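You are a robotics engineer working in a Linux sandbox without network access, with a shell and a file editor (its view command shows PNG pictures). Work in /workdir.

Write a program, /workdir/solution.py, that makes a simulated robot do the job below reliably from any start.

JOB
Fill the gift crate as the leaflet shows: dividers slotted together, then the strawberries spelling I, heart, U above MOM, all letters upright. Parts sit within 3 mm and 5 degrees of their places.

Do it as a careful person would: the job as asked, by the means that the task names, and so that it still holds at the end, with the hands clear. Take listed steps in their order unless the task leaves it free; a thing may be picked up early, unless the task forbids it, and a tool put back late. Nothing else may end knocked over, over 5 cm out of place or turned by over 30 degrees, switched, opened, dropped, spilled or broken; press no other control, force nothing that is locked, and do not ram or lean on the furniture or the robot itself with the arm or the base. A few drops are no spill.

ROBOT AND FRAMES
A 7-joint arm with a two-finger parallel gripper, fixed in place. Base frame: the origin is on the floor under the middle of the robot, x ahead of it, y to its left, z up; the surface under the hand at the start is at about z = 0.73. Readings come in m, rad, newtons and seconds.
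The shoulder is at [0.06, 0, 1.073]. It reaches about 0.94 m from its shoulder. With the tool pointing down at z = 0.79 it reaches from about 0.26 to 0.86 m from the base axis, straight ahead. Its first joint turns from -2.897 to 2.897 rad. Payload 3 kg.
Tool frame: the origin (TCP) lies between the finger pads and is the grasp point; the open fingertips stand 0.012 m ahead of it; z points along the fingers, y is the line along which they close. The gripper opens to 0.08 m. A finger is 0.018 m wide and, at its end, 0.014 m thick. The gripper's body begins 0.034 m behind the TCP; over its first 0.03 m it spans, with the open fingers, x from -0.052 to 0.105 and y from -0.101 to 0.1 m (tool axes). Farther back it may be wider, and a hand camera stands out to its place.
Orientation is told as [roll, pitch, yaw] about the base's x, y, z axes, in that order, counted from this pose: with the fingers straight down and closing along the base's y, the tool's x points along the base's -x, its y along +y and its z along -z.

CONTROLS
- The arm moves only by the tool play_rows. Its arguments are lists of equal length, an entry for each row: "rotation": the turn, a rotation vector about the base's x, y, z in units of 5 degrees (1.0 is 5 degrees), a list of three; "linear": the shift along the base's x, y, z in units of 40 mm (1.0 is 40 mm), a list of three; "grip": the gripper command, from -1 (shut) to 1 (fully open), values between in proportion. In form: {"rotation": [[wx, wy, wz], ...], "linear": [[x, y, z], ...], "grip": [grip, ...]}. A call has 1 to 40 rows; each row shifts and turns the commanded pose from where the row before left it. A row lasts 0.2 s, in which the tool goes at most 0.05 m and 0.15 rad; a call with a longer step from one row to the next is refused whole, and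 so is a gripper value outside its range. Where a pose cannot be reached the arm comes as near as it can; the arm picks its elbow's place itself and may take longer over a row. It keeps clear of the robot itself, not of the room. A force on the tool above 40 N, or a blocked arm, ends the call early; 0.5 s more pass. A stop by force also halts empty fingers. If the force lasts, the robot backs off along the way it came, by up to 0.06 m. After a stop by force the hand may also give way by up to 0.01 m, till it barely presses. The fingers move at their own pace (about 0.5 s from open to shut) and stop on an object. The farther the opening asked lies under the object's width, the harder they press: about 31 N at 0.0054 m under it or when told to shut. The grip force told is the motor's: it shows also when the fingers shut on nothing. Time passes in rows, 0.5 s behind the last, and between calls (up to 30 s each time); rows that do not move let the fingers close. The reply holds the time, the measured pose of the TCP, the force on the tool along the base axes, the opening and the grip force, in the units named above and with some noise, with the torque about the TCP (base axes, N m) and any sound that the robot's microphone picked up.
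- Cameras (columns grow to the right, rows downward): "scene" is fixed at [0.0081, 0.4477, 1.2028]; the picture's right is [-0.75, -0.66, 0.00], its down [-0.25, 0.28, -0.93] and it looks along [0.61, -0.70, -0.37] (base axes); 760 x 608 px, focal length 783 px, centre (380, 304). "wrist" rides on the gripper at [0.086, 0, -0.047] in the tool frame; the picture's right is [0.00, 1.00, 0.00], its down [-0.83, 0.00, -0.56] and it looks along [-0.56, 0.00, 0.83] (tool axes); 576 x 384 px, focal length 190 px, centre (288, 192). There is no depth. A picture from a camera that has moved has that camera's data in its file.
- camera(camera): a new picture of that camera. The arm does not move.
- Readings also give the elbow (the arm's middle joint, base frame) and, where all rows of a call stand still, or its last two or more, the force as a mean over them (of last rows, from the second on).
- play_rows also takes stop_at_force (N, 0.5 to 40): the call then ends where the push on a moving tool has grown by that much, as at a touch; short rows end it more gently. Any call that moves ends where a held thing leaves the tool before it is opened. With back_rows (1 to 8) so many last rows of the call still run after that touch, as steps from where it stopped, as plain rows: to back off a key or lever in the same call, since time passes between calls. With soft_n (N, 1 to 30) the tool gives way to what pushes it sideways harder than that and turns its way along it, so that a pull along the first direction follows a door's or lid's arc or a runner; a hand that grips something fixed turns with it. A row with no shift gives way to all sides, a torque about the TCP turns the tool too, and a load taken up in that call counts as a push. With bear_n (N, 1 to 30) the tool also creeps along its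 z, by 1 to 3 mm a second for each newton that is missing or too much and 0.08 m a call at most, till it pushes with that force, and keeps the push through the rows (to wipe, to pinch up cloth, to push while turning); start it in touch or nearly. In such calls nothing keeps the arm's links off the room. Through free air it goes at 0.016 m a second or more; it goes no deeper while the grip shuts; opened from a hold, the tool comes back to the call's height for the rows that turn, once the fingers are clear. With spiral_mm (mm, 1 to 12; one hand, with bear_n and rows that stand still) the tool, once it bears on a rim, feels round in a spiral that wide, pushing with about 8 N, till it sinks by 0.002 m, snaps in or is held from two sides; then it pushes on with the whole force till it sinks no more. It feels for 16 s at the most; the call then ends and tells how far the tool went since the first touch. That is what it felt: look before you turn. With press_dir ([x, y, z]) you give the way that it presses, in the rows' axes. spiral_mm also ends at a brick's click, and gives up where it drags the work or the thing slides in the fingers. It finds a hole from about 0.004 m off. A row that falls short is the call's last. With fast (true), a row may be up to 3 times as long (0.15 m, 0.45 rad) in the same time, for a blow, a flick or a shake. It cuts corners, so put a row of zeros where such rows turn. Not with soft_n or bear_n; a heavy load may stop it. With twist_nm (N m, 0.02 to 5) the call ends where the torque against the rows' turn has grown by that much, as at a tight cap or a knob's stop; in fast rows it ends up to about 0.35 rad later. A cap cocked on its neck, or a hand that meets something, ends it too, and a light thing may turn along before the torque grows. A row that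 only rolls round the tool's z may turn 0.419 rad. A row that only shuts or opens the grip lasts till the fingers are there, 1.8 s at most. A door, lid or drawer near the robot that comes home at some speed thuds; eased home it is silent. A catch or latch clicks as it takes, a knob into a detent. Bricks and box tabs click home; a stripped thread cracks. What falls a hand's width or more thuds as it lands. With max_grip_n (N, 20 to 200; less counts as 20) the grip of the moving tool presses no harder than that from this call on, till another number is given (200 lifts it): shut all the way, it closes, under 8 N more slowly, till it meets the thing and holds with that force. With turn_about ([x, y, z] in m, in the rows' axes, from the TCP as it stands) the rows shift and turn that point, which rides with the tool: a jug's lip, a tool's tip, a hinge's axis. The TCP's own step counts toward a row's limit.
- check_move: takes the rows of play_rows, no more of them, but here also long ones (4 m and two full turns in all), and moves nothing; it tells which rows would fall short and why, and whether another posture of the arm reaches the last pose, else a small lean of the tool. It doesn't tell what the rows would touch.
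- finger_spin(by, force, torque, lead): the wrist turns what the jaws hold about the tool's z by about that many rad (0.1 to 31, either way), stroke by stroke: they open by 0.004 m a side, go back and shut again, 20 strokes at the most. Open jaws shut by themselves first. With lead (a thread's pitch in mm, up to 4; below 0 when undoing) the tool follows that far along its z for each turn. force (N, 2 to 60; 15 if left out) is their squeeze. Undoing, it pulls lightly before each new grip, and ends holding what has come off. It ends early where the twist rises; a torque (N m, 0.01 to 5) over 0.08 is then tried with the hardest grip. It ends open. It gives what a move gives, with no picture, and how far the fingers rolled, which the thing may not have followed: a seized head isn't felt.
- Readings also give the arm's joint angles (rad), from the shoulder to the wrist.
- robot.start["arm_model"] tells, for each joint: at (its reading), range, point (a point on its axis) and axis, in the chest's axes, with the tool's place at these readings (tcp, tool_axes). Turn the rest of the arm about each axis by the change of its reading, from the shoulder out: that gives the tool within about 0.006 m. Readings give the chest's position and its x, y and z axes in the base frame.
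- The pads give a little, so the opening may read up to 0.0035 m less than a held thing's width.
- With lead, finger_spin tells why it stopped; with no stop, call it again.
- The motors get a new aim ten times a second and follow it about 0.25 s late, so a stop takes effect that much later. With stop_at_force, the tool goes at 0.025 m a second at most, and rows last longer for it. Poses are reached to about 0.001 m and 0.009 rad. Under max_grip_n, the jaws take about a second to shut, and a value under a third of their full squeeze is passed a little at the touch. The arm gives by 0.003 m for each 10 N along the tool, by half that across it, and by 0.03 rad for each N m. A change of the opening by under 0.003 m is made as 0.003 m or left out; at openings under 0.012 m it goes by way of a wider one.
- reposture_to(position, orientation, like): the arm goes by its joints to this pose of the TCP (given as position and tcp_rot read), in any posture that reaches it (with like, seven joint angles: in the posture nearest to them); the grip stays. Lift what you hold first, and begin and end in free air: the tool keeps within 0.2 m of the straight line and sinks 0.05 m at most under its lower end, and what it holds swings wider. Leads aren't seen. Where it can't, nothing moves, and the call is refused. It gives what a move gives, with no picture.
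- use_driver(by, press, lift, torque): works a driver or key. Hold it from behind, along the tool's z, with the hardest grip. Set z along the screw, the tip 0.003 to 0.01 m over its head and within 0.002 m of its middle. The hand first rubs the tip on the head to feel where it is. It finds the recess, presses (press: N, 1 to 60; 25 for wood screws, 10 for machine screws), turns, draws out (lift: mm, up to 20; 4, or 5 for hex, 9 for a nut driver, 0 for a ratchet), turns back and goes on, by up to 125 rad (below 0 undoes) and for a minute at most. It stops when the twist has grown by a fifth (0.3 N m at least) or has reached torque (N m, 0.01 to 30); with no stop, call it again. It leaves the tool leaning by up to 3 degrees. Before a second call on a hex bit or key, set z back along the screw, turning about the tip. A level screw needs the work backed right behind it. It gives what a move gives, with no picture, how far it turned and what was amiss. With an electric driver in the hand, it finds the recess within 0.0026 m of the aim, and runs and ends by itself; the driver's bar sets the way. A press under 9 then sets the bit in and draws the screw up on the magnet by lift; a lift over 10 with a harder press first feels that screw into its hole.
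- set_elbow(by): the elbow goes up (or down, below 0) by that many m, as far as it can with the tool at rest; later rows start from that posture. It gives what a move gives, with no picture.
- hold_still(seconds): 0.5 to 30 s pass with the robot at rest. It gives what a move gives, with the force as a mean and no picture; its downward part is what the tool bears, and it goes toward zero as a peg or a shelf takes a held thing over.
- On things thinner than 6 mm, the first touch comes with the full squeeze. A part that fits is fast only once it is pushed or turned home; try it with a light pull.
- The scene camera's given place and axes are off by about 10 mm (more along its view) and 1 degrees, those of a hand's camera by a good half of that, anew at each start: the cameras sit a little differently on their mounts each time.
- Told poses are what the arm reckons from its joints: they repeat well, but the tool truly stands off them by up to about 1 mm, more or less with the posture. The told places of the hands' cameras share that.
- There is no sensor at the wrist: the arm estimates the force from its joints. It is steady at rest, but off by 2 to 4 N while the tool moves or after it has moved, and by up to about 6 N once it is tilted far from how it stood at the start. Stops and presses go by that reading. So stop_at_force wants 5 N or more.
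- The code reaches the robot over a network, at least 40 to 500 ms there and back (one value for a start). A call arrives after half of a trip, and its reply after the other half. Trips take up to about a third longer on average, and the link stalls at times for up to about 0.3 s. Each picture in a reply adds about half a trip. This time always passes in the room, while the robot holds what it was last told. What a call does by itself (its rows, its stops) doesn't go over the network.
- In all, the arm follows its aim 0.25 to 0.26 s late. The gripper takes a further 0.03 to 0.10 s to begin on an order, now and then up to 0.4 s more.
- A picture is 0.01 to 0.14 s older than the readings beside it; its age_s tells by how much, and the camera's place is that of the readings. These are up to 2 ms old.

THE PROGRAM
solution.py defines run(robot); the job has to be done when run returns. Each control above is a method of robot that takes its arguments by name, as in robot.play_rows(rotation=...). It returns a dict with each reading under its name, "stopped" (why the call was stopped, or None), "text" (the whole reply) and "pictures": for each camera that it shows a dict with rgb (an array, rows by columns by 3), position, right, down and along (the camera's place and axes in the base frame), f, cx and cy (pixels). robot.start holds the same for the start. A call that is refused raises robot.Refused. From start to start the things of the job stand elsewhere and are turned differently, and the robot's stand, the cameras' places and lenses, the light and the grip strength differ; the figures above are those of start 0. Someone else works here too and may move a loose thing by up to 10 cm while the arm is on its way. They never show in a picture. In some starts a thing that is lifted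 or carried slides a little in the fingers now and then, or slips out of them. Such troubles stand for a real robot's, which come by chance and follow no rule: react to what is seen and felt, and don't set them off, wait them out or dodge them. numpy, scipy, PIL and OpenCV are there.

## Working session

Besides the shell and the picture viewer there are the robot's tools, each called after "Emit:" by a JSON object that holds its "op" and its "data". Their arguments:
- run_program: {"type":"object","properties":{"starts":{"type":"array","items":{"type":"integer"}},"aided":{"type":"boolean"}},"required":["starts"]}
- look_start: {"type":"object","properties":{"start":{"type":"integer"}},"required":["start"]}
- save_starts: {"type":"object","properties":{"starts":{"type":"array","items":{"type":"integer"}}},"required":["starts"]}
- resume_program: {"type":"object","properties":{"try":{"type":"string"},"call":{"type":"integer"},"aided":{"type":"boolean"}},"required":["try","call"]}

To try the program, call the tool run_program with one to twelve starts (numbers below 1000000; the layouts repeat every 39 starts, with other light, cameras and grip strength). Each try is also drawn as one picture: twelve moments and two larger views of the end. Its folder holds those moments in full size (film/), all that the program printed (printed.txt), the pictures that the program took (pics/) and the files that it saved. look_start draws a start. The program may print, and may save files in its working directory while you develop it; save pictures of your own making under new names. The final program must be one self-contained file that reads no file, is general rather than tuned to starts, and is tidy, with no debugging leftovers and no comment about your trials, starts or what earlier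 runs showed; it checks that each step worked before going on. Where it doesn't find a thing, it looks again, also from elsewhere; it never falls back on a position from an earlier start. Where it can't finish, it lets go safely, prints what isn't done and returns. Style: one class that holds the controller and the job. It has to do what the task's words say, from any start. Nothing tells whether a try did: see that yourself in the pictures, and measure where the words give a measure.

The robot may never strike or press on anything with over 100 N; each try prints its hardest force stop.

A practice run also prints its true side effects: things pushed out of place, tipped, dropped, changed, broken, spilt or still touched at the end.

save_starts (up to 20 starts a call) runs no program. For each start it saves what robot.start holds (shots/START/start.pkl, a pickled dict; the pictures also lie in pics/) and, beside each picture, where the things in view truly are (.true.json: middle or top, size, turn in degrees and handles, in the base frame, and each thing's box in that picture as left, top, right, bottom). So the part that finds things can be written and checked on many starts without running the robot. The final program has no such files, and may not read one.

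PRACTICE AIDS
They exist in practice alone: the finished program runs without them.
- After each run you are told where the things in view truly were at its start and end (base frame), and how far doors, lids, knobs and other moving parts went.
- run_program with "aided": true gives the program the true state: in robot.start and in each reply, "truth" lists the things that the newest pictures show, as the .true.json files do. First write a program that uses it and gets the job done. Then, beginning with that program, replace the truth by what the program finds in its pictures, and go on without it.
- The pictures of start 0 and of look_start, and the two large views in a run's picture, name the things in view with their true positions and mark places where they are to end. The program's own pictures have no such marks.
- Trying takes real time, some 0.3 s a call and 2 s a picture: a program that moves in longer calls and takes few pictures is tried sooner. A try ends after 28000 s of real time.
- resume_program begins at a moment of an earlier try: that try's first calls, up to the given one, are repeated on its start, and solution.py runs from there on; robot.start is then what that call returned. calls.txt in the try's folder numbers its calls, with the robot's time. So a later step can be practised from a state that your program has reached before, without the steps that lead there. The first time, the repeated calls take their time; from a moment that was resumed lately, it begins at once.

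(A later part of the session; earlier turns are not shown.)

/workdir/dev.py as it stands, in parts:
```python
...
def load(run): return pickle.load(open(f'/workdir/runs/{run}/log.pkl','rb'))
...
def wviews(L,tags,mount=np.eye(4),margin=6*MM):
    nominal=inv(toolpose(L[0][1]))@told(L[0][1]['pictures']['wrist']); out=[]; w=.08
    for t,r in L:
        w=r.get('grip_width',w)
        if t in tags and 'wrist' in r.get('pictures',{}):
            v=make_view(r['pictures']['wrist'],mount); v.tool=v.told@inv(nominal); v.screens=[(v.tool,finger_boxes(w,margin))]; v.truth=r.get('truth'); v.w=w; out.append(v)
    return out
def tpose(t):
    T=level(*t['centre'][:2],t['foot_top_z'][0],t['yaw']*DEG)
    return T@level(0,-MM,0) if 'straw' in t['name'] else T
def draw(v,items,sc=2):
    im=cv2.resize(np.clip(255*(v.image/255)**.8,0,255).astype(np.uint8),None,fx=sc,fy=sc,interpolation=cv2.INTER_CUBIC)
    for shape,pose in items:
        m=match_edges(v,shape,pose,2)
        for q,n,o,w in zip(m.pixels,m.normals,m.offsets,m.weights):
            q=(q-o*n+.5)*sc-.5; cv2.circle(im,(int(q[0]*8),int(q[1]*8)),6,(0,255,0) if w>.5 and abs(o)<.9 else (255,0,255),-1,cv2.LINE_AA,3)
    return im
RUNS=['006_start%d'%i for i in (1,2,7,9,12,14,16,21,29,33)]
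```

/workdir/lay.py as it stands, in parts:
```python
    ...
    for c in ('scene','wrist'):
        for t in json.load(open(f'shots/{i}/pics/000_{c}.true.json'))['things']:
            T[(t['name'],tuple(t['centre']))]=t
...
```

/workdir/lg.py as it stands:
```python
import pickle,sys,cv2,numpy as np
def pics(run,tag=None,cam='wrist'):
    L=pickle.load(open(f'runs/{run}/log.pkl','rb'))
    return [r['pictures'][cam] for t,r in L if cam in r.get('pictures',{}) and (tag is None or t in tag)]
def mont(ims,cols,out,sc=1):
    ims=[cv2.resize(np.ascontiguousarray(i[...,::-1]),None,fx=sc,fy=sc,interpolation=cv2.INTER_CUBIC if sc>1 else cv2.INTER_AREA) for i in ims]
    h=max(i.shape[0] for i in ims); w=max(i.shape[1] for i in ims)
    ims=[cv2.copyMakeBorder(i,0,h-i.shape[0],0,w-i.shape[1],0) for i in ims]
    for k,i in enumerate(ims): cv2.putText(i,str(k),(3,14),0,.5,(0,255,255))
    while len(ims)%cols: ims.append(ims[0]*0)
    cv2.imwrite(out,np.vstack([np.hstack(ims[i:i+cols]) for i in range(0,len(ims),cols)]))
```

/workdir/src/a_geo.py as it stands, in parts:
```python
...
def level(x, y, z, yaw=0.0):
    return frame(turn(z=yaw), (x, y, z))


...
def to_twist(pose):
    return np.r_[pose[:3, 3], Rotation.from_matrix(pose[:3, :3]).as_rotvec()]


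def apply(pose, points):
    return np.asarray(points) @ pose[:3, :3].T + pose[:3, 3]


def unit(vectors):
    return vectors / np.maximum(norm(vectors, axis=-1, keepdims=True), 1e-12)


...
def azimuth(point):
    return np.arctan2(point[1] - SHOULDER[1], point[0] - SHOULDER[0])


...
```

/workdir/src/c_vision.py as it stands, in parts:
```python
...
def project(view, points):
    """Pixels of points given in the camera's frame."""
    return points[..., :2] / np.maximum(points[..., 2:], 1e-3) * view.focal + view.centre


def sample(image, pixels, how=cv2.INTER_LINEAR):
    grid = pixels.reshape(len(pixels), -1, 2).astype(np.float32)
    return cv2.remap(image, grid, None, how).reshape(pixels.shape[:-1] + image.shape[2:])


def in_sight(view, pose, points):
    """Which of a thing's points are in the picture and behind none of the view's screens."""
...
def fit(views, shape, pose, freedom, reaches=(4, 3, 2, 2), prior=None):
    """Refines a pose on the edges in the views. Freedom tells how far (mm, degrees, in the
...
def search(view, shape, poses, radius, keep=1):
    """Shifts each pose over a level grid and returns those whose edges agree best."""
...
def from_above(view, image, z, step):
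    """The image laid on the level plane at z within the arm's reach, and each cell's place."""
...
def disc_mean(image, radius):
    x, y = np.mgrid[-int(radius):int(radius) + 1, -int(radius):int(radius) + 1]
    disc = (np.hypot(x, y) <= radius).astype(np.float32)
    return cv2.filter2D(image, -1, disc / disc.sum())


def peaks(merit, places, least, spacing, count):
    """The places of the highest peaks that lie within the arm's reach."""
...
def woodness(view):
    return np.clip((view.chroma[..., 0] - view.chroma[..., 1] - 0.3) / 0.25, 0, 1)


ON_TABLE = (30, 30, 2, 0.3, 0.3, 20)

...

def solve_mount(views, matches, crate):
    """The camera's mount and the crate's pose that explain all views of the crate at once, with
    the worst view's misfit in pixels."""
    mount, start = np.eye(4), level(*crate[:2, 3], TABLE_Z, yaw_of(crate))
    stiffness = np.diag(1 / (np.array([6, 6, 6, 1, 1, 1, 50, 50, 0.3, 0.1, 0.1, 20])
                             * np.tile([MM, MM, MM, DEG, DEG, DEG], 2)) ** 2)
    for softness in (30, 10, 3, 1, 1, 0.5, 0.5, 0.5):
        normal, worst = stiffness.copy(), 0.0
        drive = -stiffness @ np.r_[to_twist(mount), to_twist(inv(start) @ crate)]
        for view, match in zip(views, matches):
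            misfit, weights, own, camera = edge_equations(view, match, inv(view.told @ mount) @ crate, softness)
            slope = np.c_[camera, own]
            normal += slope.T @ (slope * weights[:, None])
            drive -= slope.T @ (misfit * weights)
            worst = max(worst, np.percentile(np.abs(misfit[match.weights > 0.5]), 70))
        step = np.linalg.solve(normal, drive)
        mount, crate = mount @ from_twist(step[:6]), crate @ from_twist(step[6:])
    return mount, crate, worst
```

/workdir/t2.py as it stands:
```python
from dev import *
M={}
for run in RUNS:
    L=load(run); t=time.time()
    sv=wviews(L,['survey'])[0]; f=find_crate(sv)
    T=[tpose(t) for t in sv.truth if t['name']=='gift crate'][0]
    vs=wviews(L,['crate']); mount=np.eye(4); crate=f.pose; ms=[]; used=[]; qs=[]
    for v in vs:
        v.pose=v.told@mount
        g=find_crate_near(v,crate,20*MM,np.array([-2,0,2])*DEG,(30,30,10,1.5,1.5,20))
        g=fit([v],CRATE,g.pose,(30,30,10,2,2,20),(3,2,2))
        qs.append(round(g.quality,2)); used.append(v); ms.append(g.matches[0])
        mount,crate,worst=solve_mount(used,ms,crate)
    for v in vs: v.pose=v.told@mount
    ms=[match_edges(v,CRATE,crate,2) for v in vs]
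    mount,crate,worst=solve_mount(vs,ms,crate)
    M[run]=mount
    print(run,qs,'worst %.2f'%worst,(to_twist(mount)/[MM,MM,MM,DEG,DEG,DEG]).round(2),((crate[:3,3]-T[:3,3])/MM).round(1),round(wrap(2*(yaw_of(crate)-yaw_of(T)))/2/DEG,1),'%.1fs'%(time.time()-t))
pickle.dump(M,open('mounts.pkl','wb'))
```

View /workdir/v/a.png

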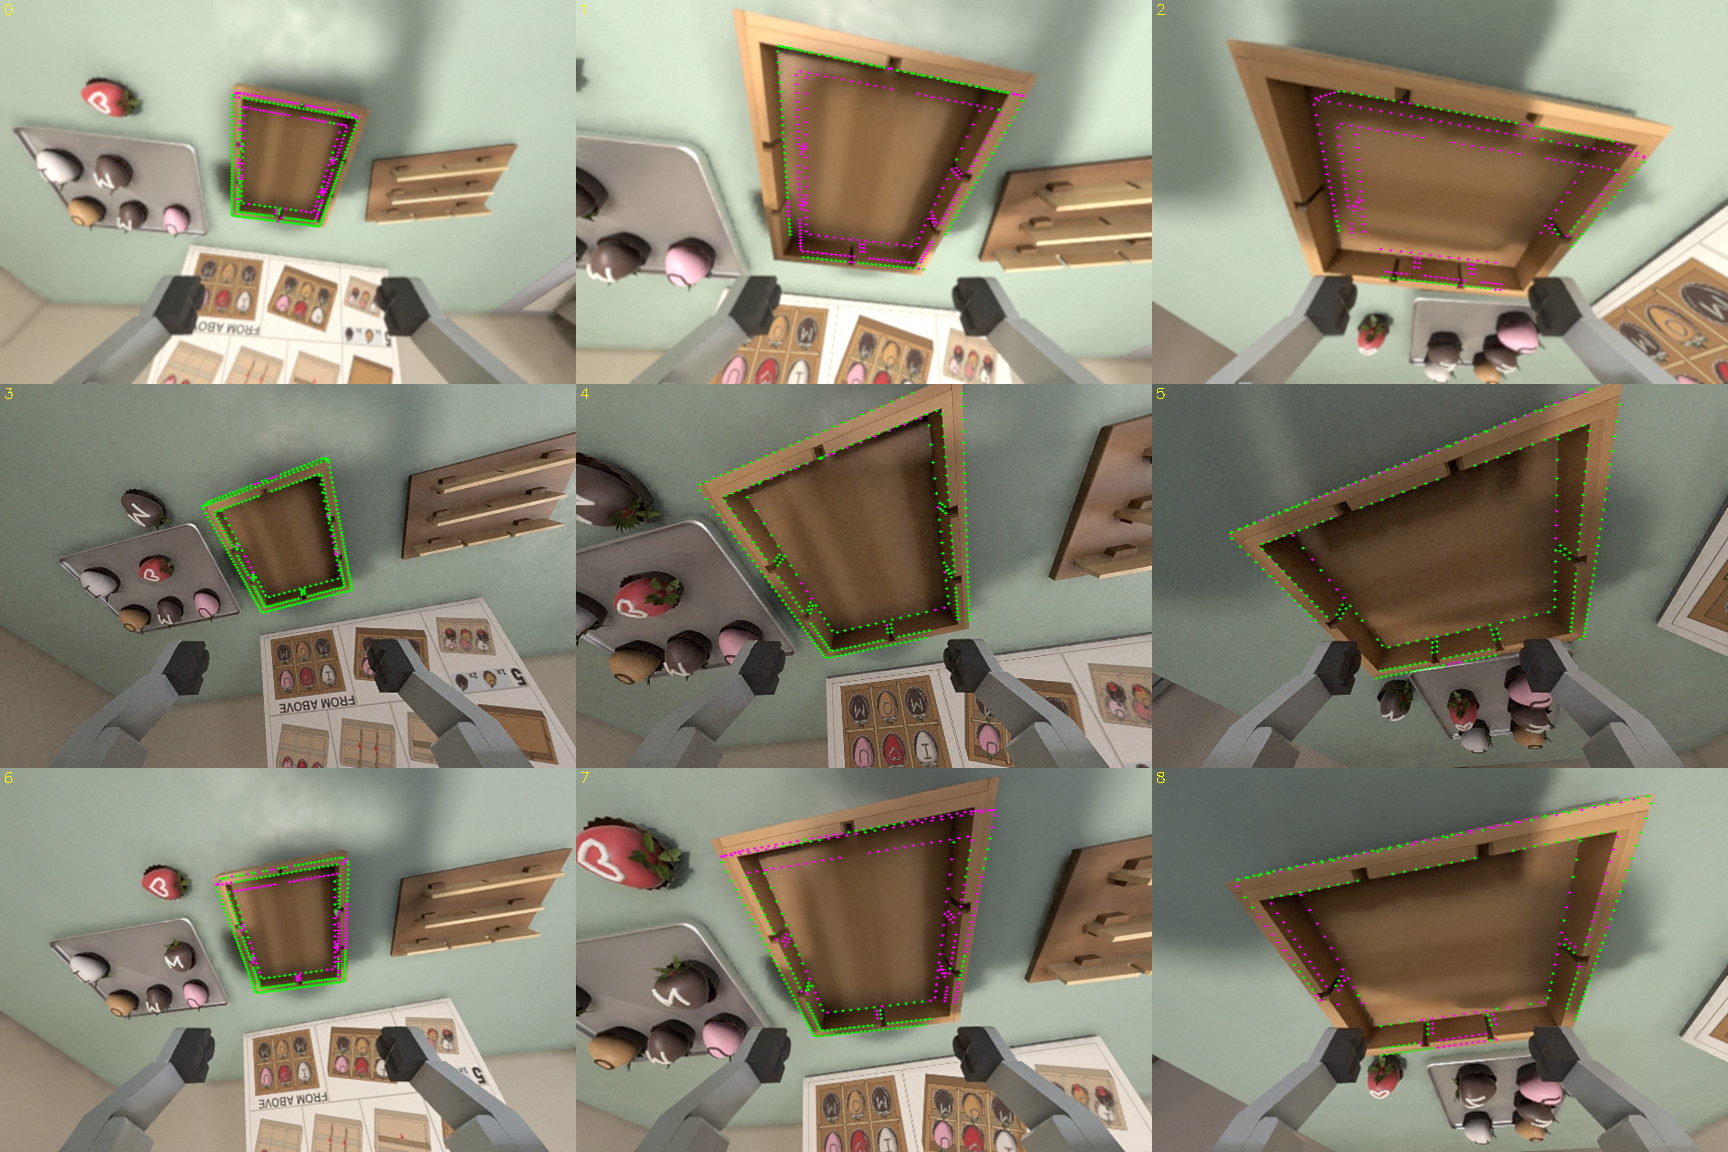

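```bash
cd /workdir && python - <<'E'
import re
s=open('src/c_vision.py').read()
a=s.index('ON_TABLE = ('); b=s.index('def solve_mount')
s=s[:a]+'''def best_of(fits):
    return max(filter(None, fits), key=lambda found: found.quality, default=None)


def find_crate_near(view, pose, radius, calibrated=True):
    """Before the camera is calibrated, the crate may also seem to stand too high or too low."""
    heights = [0] if calibrated else np.arange(-20, 21, 4) * MM
    freedom = (30, 30, 0.5, 0.1, 0.1, 20) if calibrated else (30, 30, 10, 2, 2, 20)
    poses = [pose @ level(0, 0, z, yaw * DEG) for z in heights for yaw in (-2, 0, 2)]
    return best_of(fit([view], CRATE, start, freedom, (5, 3, 2, 2))
                   for start in search(view, CRATE, poses, radius, keep=1 if calibrated else 6))


def find_crate(view, calibrated=True):
    wood, places = from_above(view, woodness(view), TABLE_Z + CRATE_HEIGHT / 2, 5 * MM)
    fits = []
    for x, y, _ in peaks(disc_mean(wood, 14) - 0.5 * disc_mean(wood, 30), places, 0.3, 0.07, 5):
        poses = [level(x, y, TABLE_Z, yaw) for yaw in np.arange(0, 180, 4) * DEG]
        fits += [find_crate_near(view, start, 15 * MM, calibrated)
                 for start in search(view, CRATE, poses, 30 * MM, keep=2)]
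        if fits and fits[-1] and best_of(fits).quality > 0.85:
            break
    return best_of(fits)


'''+s[b:]
open('src/c_vision.py','w').write(s)
s=open('t2.py').read()
s=s.replace("find_crate(sv)","find_crate(sv,False)").replace("""g=find_crate_near(v,crate,20*MM,np.array([-2,0,2])*DEG,(30,30,10,1.5,1.5,20))
        g=fit([v],CRATE,g.pose,(30,30,10,2,2,20),(3,2,2))""","g=find_crate_near(v,crate,25*MM,False)").replace("qs.append(round(g.quality,2))","qs.append(round(float(g.quality),2))").replace("print(run,qs","print(run,'%.2f'%f.quality,qs")
open('t2.py','w').write(s)
E
python t2.py
```

```text
006_start1 0.97 [0.96, 0.96, 0.96, 0.95, 0.96, 0.94] worst 0.33 [-5.21 -2.41  7.28 -0.16  0.21  0.53] [ 0.1 -0.4  0.3] -0.6 3.7s
006_start2 0.92 [0.95, 0.89, 0.95, 0.94, 0.88, 0.93] worst 0.39 [-2.98  1.95  5.63  0.25 -0.22  0.64] [-1.   1.2  0.2] -0.9 3.3s
006_start7 0.92 [0.94, 0.95, 0.91, 0.96, 0.94, 0.96] worst 0.32 [-5.26  5.87  6.74  0.04 -0.42 -0.39] [ 0.1 -0.7 -0. ] 0.3 3.1s
006_start9 0.93 [0.92, 0.85, 0.9, 0.92, 0.93, 0.9] worst 0.37 [ -4.41  -5.44 -12.2    0.34   0.19   0.95] [ 0.5 -0.  -0.2] -0.0 3.7s
006_start12 0.95 [0.94, 0.96, 0.96, 0.95, 0.93, 0.91] worst 0.38 [-0.88  2.52  2.24  0.34 -0.6   0.35] [ 0.5 -0.6  0.2] -0.2 3.3s
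006_start14 0.94 [0.93, 0.88, 0.98, 0.92, 0.91, 0.91] worst 0.68 [ 0.49  1.32  4.93 -0.04 -0.05  0.92] [1.  1.1 0.3] -0.7 3.6s
006_start16 0.88 [0.93, 0.95, 0.88, 0.92, 0.9, 0.94] worst 0.36 [ 2.84  4.54  7.64  0.28 -0.49  1.1 ] [ 0.3 -0.6 -0.2] -0.1 3.4s
006_start21 0.85 [0.92, 0.88, 0.87, 0.92, 0.83, 0.9] worst 0.51 [-2.   -4.29 10.6  -0.31  0.11 -0.32] [ 0.9 -1.  -0. ] -0.2 3.6s
006_start29 0.82 [0.8, 0.87, 0.84, 0.88, 0.86, 0.74] worst 0.44 [-0.13  1.24 -6.5   0.37 -0.27  0.24] [-0.1 -0.2 -0.2] -0.0 5.9s
006_start33 0.95 [0.93, 0.95, 0.96, 0.96, 0.91, 0.95] worst 0.37 [ 1.45  2.64 -4.04  0.14  0.34 -0.93] [ 0.4 -0.6  0.2] 0.3 4.1s
```

```bash
cd /workdir && cat > t4.py <<'E'
from dev import *
M=pickle.load(open('mounts.pkl','rb'))
for run in RUNS:
    L=load(run); vs=wviews(L,['crate'],M[run]); T=[tpose(t) for t in vs[0].truth if t['name']=='gift crate'][0]
    crate=fit(vs,CRATE,T,(5,5,.5,.1,.1,3)).pose
    o=[]
    for v in vs:
        g=fit([v],CRATE,crate,(5,5,5,2,2,3)); o.append(to_twist(inv(crate)@g.pose)/[MM,MM,MM,DEG,DEG,DEG])
    o=np.array(o); f0=vs[0].focal; res=[]
    for k in (.99,.995,1,1.005,1.01):
        r=[]
        for v in vs:
            v.focal=f0*k; g=fit([v],CRATE,crate,(5,5,5,2,2,3)); m=g.matches[0]; r.append(np.mean(np.minimum(np.abs(m.offsets[m.weights>.5]),1)))
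        res.append(np.mean(r))
    print(run,f0,vs[0].size,'sd',o.std(0).round(2),'mean',o.mean(0).round(2),np.round(res,3))
E
python t4.py
```

```text
006_start1 190.4 [576 384] sd [0.09 0.07 0.14 0.04 0.06 0.02] mean [-0.01 -0.02 -0.06 -0.01  0.   -0.  ] [0.221 0.193 0.179 0.185 0.203]
006_start2 190.4 [576 384] sd [0.06 0.14 0.17 0.05 0.09 0.02] mean [ 0.01  0.   -0.08  0.03 -0.06 -0.01] [0.265 0.236 0.213 0.208 0.218]
006_start7 190.4 [576 384] sd [0.08 0.05 0.21 0.08 0.07 0.04] mean [-0.03 -0.    0.    0.04 -0.06 -0.02] [0.213 0.189 0.181 0.184 0.204]
006_start9 190.4 [576 384] sd [0.06 0.07 0.17 0.07 0.06 0.02] mean [ 0.02  0.04 -0.03 -0.02 -0.03  0.  ] [0.223 0.206 0.197 0.196 0.207]
006_start12 190.4 [576 384] sd [0.11 0.1  0.16 0.05 0.06 0.03] mean [-0.    0.01 -0.08  0.06 -0.03 -0.02] [0.236 0.215 0.207 0.213 0.233]
006_start14 190.4 [576 384] sd [0.14 0.31 0.34 0.14 0.18 0.08] mean [ 0.06 -0.07 -0.11 -0.04 -0.1  -0.  ] [0.272 0.237 0.217 0.212 0.223]
006_start16 190.4 [576 384] sd [0.11 0.1  0.08 0.1  0.06 0.02] mean [ 0.    0.01  0.   -0.01  0.02 -0.01] [0.2   0.182 0.174 0.182 0.203]
006_start21 190.4 [576 384] sd [0.1  0.08 0.09 0.11 0.08 0.03] mean [-0.01  0.01 -0.02 -0.07 -0.04 -0.01] [0.335 0.318 0.304 0.3   0.304]
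006_start29 190.4 [576 384] sd [0.08 0.09 0.15 0.2  0.04 0.06] mean [ 0.01 -0.02 -0.05 -0.07  0.03 -0.  ] [0.286 0.279 0.278 0.28  0.29 ]
006_start33 190.4 [576 384] sd [0.13 0.1  0.16 0.05 0.07 0.03] mean [-0.    0.04 -0.07  0.05 -0.08 -0.03] [0.225 0.209 0.205 0.209 0.225]
```

```bash
cd /workdir && cat > t5.py <<'E'
from dev import *
M=pickle.load(open('mounts.pkl','rb'))
NAMES={'white':BERRY_I,'red':BERRY_HEART,'pink':BERRY_U,'brown':BERRY_M,'beige':BERRY_O}
rows=[]; ims=[]
for run in RUNS:
    L=load(run)
    for tag in ('survey','berries','berry'):
      for k,v in enumerate(wviews(L,[tag],M[run])):
        items=[]
        for t in v.truth:
            if 'straw' not in t['name']: continue
            sh=NAMES[t['name'].split()[0]]; T=tpose(t)
            cam=inv(v.pose)@T
            if cam[2,3]<.03: continue
            eye=inv(cam)[:3,3]
            ok=((unit(eye-sh.coat)*sh.coat_normals).sum(1)>.4)&in_sight(v,T,sh.coat)
            if ok.sum()<15: continue
            px=project(v,apply(cam,sh.coat[ok]))
            c=np.median(sample(v.chroma,px),0); l=np.median(sample(v.light,px))
            g=fit([v],sh,T,(3,3,.5,1,1,5))
            d=to_twist(inv(T)@g.pose)/[MM,MM,MM,DEG,DEG,DEG]
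            rows.append((run,tag,sh.name,c[0],c[1],l,g.quality,g.letter,norm(cam[:3,3]),d))
            items.append((sh,g.pose))
        if tag=='berries' and k==1: ims.append(draw(v,items,2)[100:620,200:960])
pickle.dump(rows,open('brows.pkl','wb'))
for n in NAMES.values():
    for tag in ('survey','berries','berry'):
        r=[x for x in rows if x[2]==n.name and x[1]==tag and (tag!='berry' or x[8]<.15)]
        a=np.array([x[3:8] for x in r]); d=np.array([x[9] for x in r])
        print(n.name,tag,len(r),'lo',a.min(0).round(2),'med',np.median(a,0).round(2),'hi',a.max(0).round(2),'err',np.median(d,0)[[0,1,5]].round(1),d.std(0)[[0,1,5]].round(1))
mont(ims[:6],2,'v/a.png')
E
python t5.py
```

```text
berry I survey 10 lo [0.13 0.08 0.15 0.88 0.9 ] med [0.14 0.09 0.24 0.96 1.  ] hi [0.15 0.1  0.34 0.98 1.  ] err [ 0.4 -1.2  0. ] [1.2 1.3 0.8]
berry I berries 20 lo [ 0.11  0.07 -0.14  0.93  0.89] med [0.13 0.12 0.18 0.98 1.  ] hi [0.16 0.16 0.37 1.   1.  ] err [ 0.1 -0.4 -0.6] [0.9 0.6 0.7]
berry I berry 24 lo [ 0.11  0.04 -0.19  0.8   0.  ] med [ 0.13  0.1  -0.02  0.88  0.86] hi [0.16 0.16 0.55 1.   1.  ] err [ 0.2 -0.7 -0.8] [0.8 0.7 0.5]
berry heart survey 10 lo [ 0.87  0.1  -0.51  0.8   0.8 ] med [ 0.94  0.12 -0.44  0.93  1.  ] hi [ 0.98  0.15 -0.38  0.96  1.  ] err [-0.1  0.1 -0. ] [1.1 1.2 1.6]
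berry heart berries 19 lo [ 0.88  0.09 -0.98  0.82  0.2 ] med [ 0.98  0.13 -0.74  0.96  0.98] hi [ 1.05  0.17 -0.32  0.98  1.  ] err [ 0.3 -0.3 -0.6] [0.9 0.6 0.6]
berry heart berry 20 lo [ 0.85  0.02 -0.87  0.72  0.61] med [ 0.94  0.14 -0.65  0.85  0.84] hi [ 1.06  0.19 -0.17  0.97  0.97] err [ 0.4 -0.4 -0.4] [0.8 0.6 0.9]
berry U survey 10 lo [0.35 0.2  0.06 0.67 0.  ] med [0.4  0.21 0.15 0.96 1.  ] hi [0.43 0.23 0.2  1.   1.  ] err [ 0.2 -0.6 -0.1] [0.7 1.4 0.7]
berry U berries 20 lo [ 0.39  0.19 -0.39  0.85  0.92] med [ 0.4   0.25 -0.24  0.97  1.  ] hi [ 0.42  0.28 -0.07  0.99  1.  ] err [ 0.3 -0.3 -0. ] [0.4 0.9 0.6]
berry U berry 12 lo [ 0.39  0.21 -0.39  0.75  0.71] med [ 0.41  0.25 -0.05  0.95  0.97] hi [0.43 0.3  0.3  1.   1.  ] err [ 0.2 -0.5 -0.9] [0.6 0.9 0.3]
berry M survey 19 lo [ 0.26  0.   -0.89  0.71  0.  ] med [ 0.3   0.03 -0.77  0.89  0.94] hi [ 0.31  0.05 -0.66  0.98  1.  ] err [ 0.4 -0.9  0.4] [1.6 1.1 0.8]
berry M berries 40 lo [ 0.22  0.01 -1.25  0.69  0.78] med [ 0.27  0.04 -1.06  0.94  0.97] hi [ 0.32  0.1  -0.52  0.99  1.  ] err [ 0.3 -0.5 -0.5] [0.9 1.  0.8]
berry M berry 25 lo [ 0.23 -0.09 -1.25  0.26  0.07] med [ 0.27  0.04 -0.9   0.91  0.9 ] hi [ 0.33  0.1  -0.35  0.98  0.98] err [ 0.3 -0.6 -0.4] [0.9 0.8 2.5]
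berry O survey 9 lo [ 0.35 -0.26 -0.38  0.86  0.92] med [ 0.37 -0.25 -0.28  0.97  1.  ] hi [ 0.38 -0.23 -0.17  1.    1.  ] err [ 0.3 -1.5 -0.7] [1.2 1.1 1.2]
berry O berries 20 lo [ 0.31 -0.24 -0.62  0.87  0.9 ] med [ 0.33 -0.19 -0.5   0.96  1.  ] hi [ 0.34 -0.16 -0.08  0.99  1.  ] err [ 0.4 -0.7 -1.2] [0.7 0.6 0.9]
berry O berry 5 lo [ 0.33 -0.25 -0.53  0.83  0.67] med [ 0.34 -0.2  -0.44  0.93  0.93] hi [ 0.37 -0.2   0.03  0.98  1.  ] err [-0.3 -0.6 -0.3] [0.5 0.4 1.2]
```

View /workdir/v/a.png

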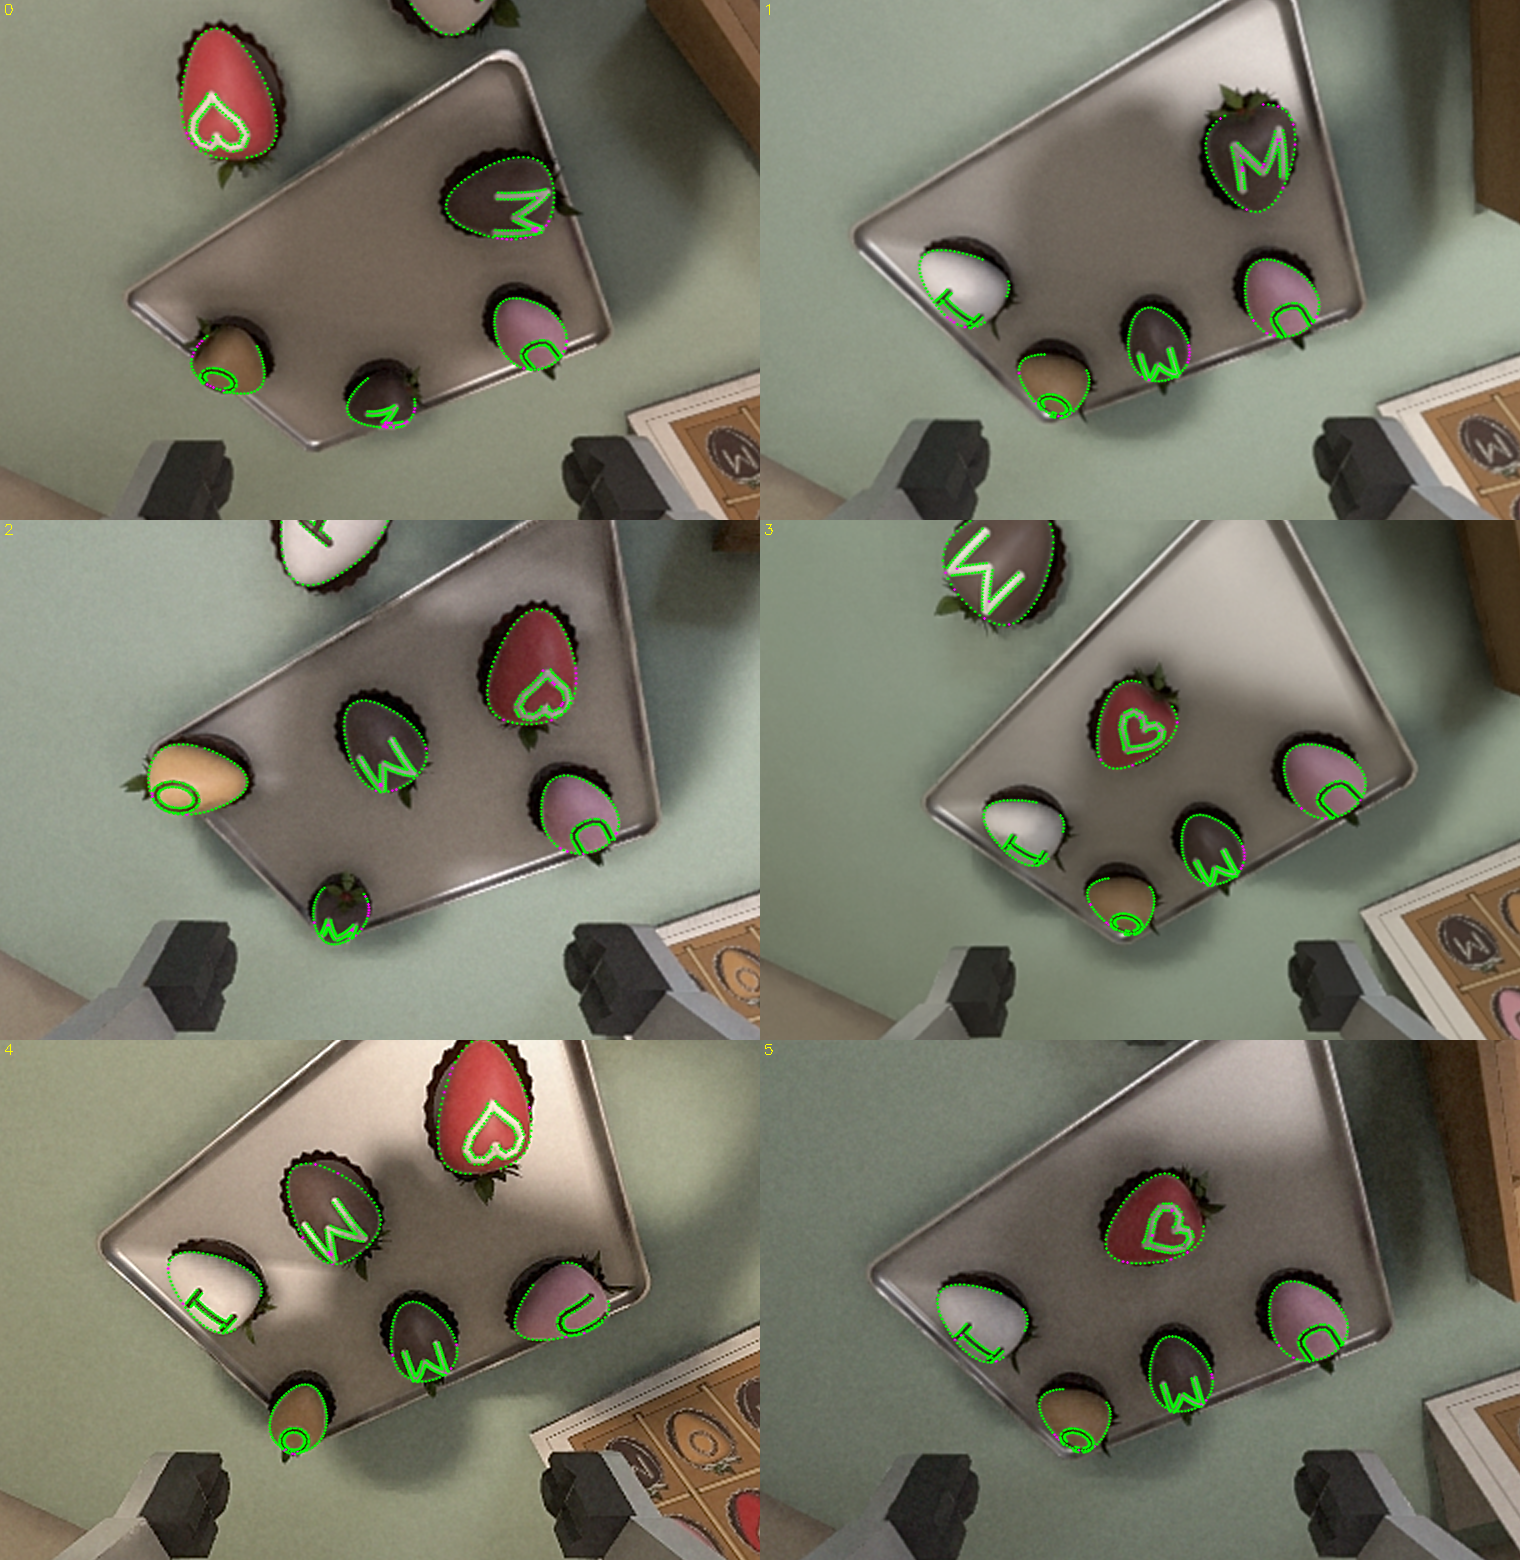

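```bash
cd /workdir && cat > t6.py <<'E'
from dev import *
print([t for t in json.load(open('shots/0/pics/000_scene.true.json'))['things'] if 'straw' not in t['name']])
for i in range(39):
    th={}
    for c in('scene','wrist'):
        for t in json.load(open(f'shots/{i}/pics/000_{c}.true.json'))['things']: th[(t['name'],tuple(t['centre']))]=t
    th=list(th.values())
    cr=[t for t in th if t['name']=='gift crate'][0]
    lf=min([t for t in th if 'leaflet' in t['name']],key=lambda t:norm(np.subtract(t['centre'],cr['centre'])))
    az=azimuth(cr['centre']); Lf=level(*lf['centre'][:2],.73,lf['yaw']*DEG)
    loc=lambda t:(apply(inv(Lf),t['centre'])[:2]*1e3).round().astype(int).tolist()
    b=min([t for t in th if 'straw' in t['name']],key=lambda t:np.hypot(max(abs(loc(t)[0])-210,0),loc(t)[1]+96))
    d=[t for t in th if 'long' in t['name']]
    print(i,'az %.0f lyaw %d'%(az/DEG,lf['yaw']),'crate',loc(cr),cr['yaw']-lf['yaw'],'berry',loc(b),'long',[(loc(t),(t['yaw']-lf['yaw'])%180) for t in d],'rack',[(loc(t),(t['yaw']-lf['yaw'])%180) for t in th if 'rack' in t['name']],'tray',[(loc(t),(t['yaw']-lf['yaw'])%180) for t in th if 'tray' in t['name']])
M=pickle.load(open('mounts.pkl','rb')); ims=[]
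for run in RUNS[:4]:
    L=load(run)
    for v in wviews(L,['rack'],M[run]):
        items=[]
        for t in v.truth:
            if t['name'].endswith(' divider'):
                sh=LONG if 'long' in t['name'] else SHORT; T=tpose(t); g=fit([v],sh,T,(3,3,.5,1,1,3)); items.append((sh,g.pose)); print(run,sh.name,round(g.quality,2),(to_twist(inv(T)@g.pose)/[MM,MM,MM,DEG,DEG,DEG]).round(1))
        ims.append(draw(v,items,1))
mont(ims,3,'v/a.png')
E
python t6.py
```

```text
[{'name': 'gift crate', 'centre': [0.587, -0.119, 0.745], 'size': [0.184, 0.152, 0.03], 'yaw': 2.0, 'tilt': 0, 'foot_top_z': [0.73, 0.76], 'box': [216, 356, 421, 479]}, {'name': 'long divider', 'centre': [0.663, 0.081, 0.75], 'size': [0.172, 0.004, 0.024], 'yaw': -85.0, 'tilt': 0, 'foot_top_z': [0.738, 0.762], 'box': [55, 410, 197, 502]}, {'name': 'short divider', 'centre': [0.583, 0.075, 0.75], 'size': [0.14, 0.004, 0.024], 'yaw': -85.0, 'tilt': 0, 'foot_top_z': [0.738, 0.762], 'box': [121, 439, 237, 526]}, {'name': 'short divider', 'centre': [0.623, 0.078, 0.75], 'size': [0.14, 0.004, 0.024], 'yaw': -85.0, 'tilt': 0, 'foot_top_z': [0.738, 0.762], 'box': [95, 427, 211, 510]}, {'name': 'baking tray', 'centre': [0.636, -0.395, 0.735], 'size': [0.23, 0.18, 0.011], 'yaw': -90.0, 'tilt': 0, 'foot_top_z': [0.73, 0.741], 'box': [333, 302, 521, 383]}, {'name': 'divider rack', 'centre': [0.623, 0.078, 0.738], 'size': [0.19, 0.12, 0.016], 'yaw': -85.0, 'tilt': 0, 'foot_top_z': [0.73, 0.746], 'box': [40, 424, 266, 555]}, {'name': 'crate leaflet', 'centre': [0.871, -0.078, 0.863], 'size': [0.42, 0.193, 0.265], 'yaw': -84.0, 'tilt': 0, 'foot_top_z': [0.73, 0.995], 'box': [0, 140, 304, 452]}]
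0 az -13 lyaw -84 crate [11, -287] 86.0 berry [225, -218] long [([-180, -190], 179.0)] rack [([-181, -230], 179.0)] tray [([291, -267], 174.0)]Traceback (most recent call last):
  File "/workdir/t6.py", line 9, in <module>
    lf=min([t for t in th if 'leaflet' in t['name']],key=lambda t:norm(np.subtract(t['centre'],cr['centre'])))
ValueError: min() iterable argument is empty
```

View /workdir/v/a.png

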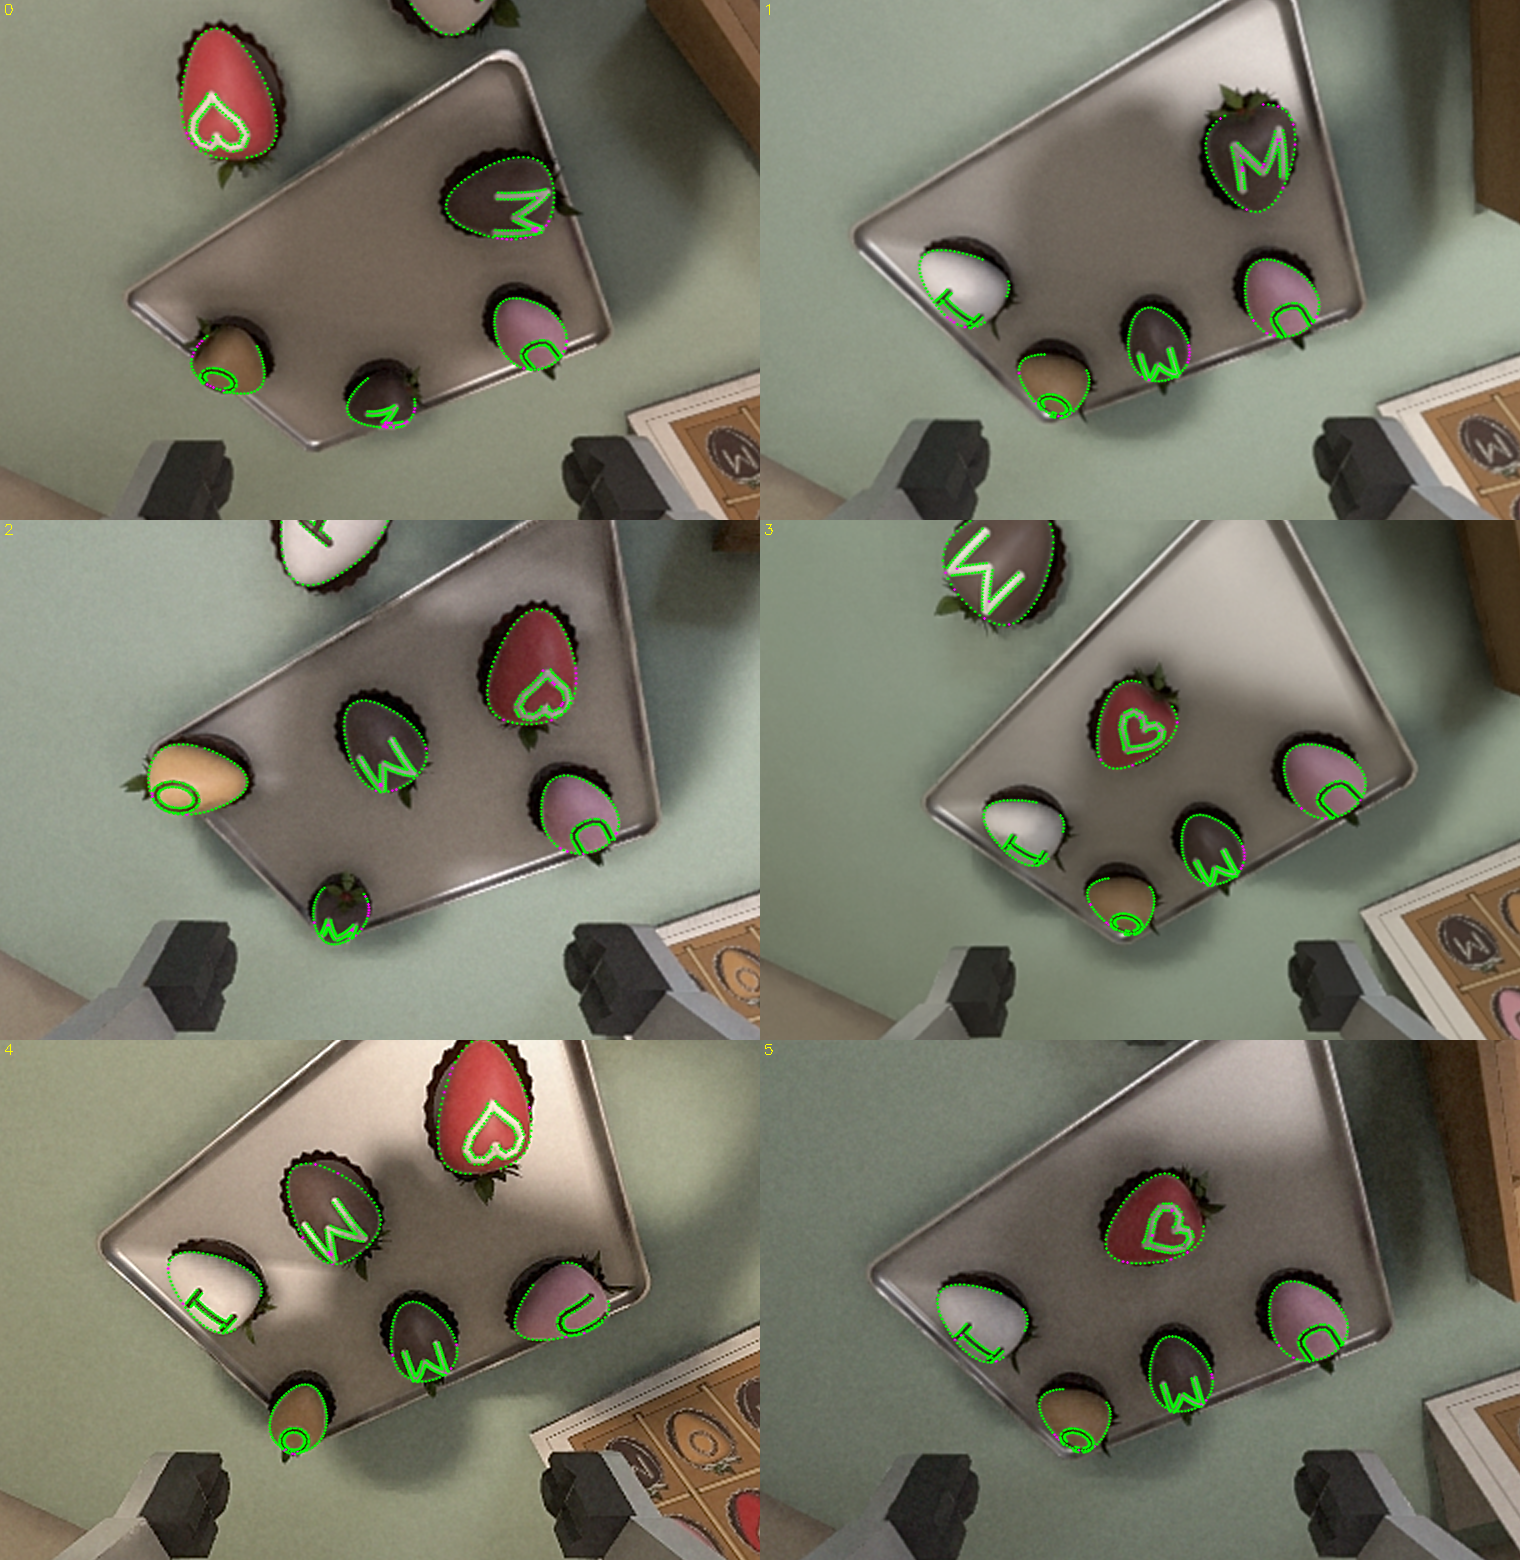

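```bash
cd /workdir && sed -i "s/^    cr=\[t for/    if not [t for t in th if 'leaflet' in t['name']]: continue\n    cr=[t for/" t6.py && sed -i '2d' t6.py && python t6.py | cut -c1-170
```

```text
0 az -13 lyaw -84 crate [11, -287] 86.0 berry [225, -218] long [([-180, -190], 179.0)] rack [([-181, -230], 179.0)] tray [([291, -267], 174.0)]
8 az 43 lyaw -39 crate [2, -349] 5.0 berry [223, -242] long [([-229, -206], 159.0)] rack [([-244, -242], 159.0)] tray [([288, -290], 174.0)]
28 az -9 lyaw -91 crate [66, -337] 165.0 berry [262, -192] long [([-228, -227], 4.0)] rack [([-225, -267], 4.0)] tray []
32 az -9 lyaw -95 crate [4, -319] 173.0 berry [184, -150] long [([-226, -244], 5.0)] rack [([-222, -283], 5.0)] tray [([278, -211], 3.0)]
006_start1 long divider 0.91 [-0.5 -1.   0.2 -0.3 -0.2  0.1]
006_start1 short divider 0.9 [-0.1 -0.1  0.5  0.4 -0.3  0.2]
006_start1 short divider 0.88 [ 0.1 -0.   0.3  0.1 -0.2  0.3]
006_start1 long divider 0.96 [ 0.3 -1.3  0.2 -0.9  0.3  0.3]
006_start1 short divider 0.79 [ 0.4 -0.6  0.1 -0.1  0.1  0.3]
006_start1 short divider 0.91 [ 0.4 -0.4  0.2 -0.2  0.5  0.1]
006_start1 long divider 0.87 [-0.4 -0.5  0.1  0.   0.2  0.6]
006_start1 short divider 0.9 [-0.2 -0.5  0.8  0.2 -0.3  0.2]
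006_start1 short divider 0.9 [-0.2 -0.5  0.8  0.1 -0.4  0.1]
006_start2 long divider 0.88 [-0.7  0.   0.2  0.1  0.4 -0.2]
006_start2 short divider 0.92 [-1.8  0.3  0.4  0.1  0.8 -0.2]
006_start2 short divider 0.93 [-0.8  0.   0.5  0.   0.7 -0.1]
006_start2 long divider 0.99 [-1.1 -0.8  0.3 -0.5  0.7 -0.5]
006_start2 short divider 0.86 [-1.6 -0.7  0.1 -0.3  0.  -0.3]
006_start2 short divider 0.95 [-0.8 -0.5  0.4  0.1  0.6 -0.7]
006_start2 long divider 0.87 [-0.7 -0.1 -0.   0.3  0.1 -0.5]
006_start2 short divider 0.91 [-1.4 -0.3  0.6  0.1  0.9 -0.2]
006_start2 short divider 0.92 [-0.5 -0.6  0.7  0.2  0.8  0.1]
006_start7 long divider 0.95 [-0.4 -0.1  0.3  0.1  0.7  0.5]
006_start7 short divider 0.95 [-0.2  0.1  0.2  0.1  0.7  0.2]
006_start7 short divider 0.94 [-0.4  0.   0.3  0.2  0.8  0.3]
006_start7 long divider 0.9 [-0.2 -0.4  0.2  0.   0.3 -0.1]
006_start7 short divider 0.88 [ 0.3 -0.3  0.1 -0.1 -0.1  0. ]
006_start7 short divider 0.93 [ 0.  -0.4  0.1  0.   0.2 -0.1]
006_start7 long divider 0.95 [ 0.2 -0.2  0.3 -0.1  0.4  0.4]
006_start7 short divider 0.94 [ 0.3 -0.2  0.4 -0.   0.6  0.1]
006_start7 short divider 0.92 [ 0.2 -0.2  0.3 -0.1  0.5  0.3]
006_start9 long divider 0.92 [-0.3 -0.4  0.2  0.1  0.3 -0.3]
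006_start9 short divider 0.91 [-0.8  0.   0.3  0.   0.6 -0.3]
006_start9 short divider 0.91 [-1.  -0.2  0.2  0.1  0.5 -0.3]
006_start9 long divider 1.0 [ 0.2  0.1  0.1 -0.7  0.2 -0.6]
006_start9 short divider 0.82 [-0.5  0.4  0.  -0.2  0.1 -0.5]
006_start9 short divider 0.97 [-0.8  0.3  0.2 -0.2  0.3 -0.6]
006_start9 long divider 0.87 [ 0.1  0.  -0.   0.2 -0.  -0.7]
006_start9 short divider 0.92 [-0.6  0.3  0.3  0.1  0.4 -0.4]
006_start9 short divider 0.92 [-0.7 -0.   0.3 -0.   0.4 -0.3]
```

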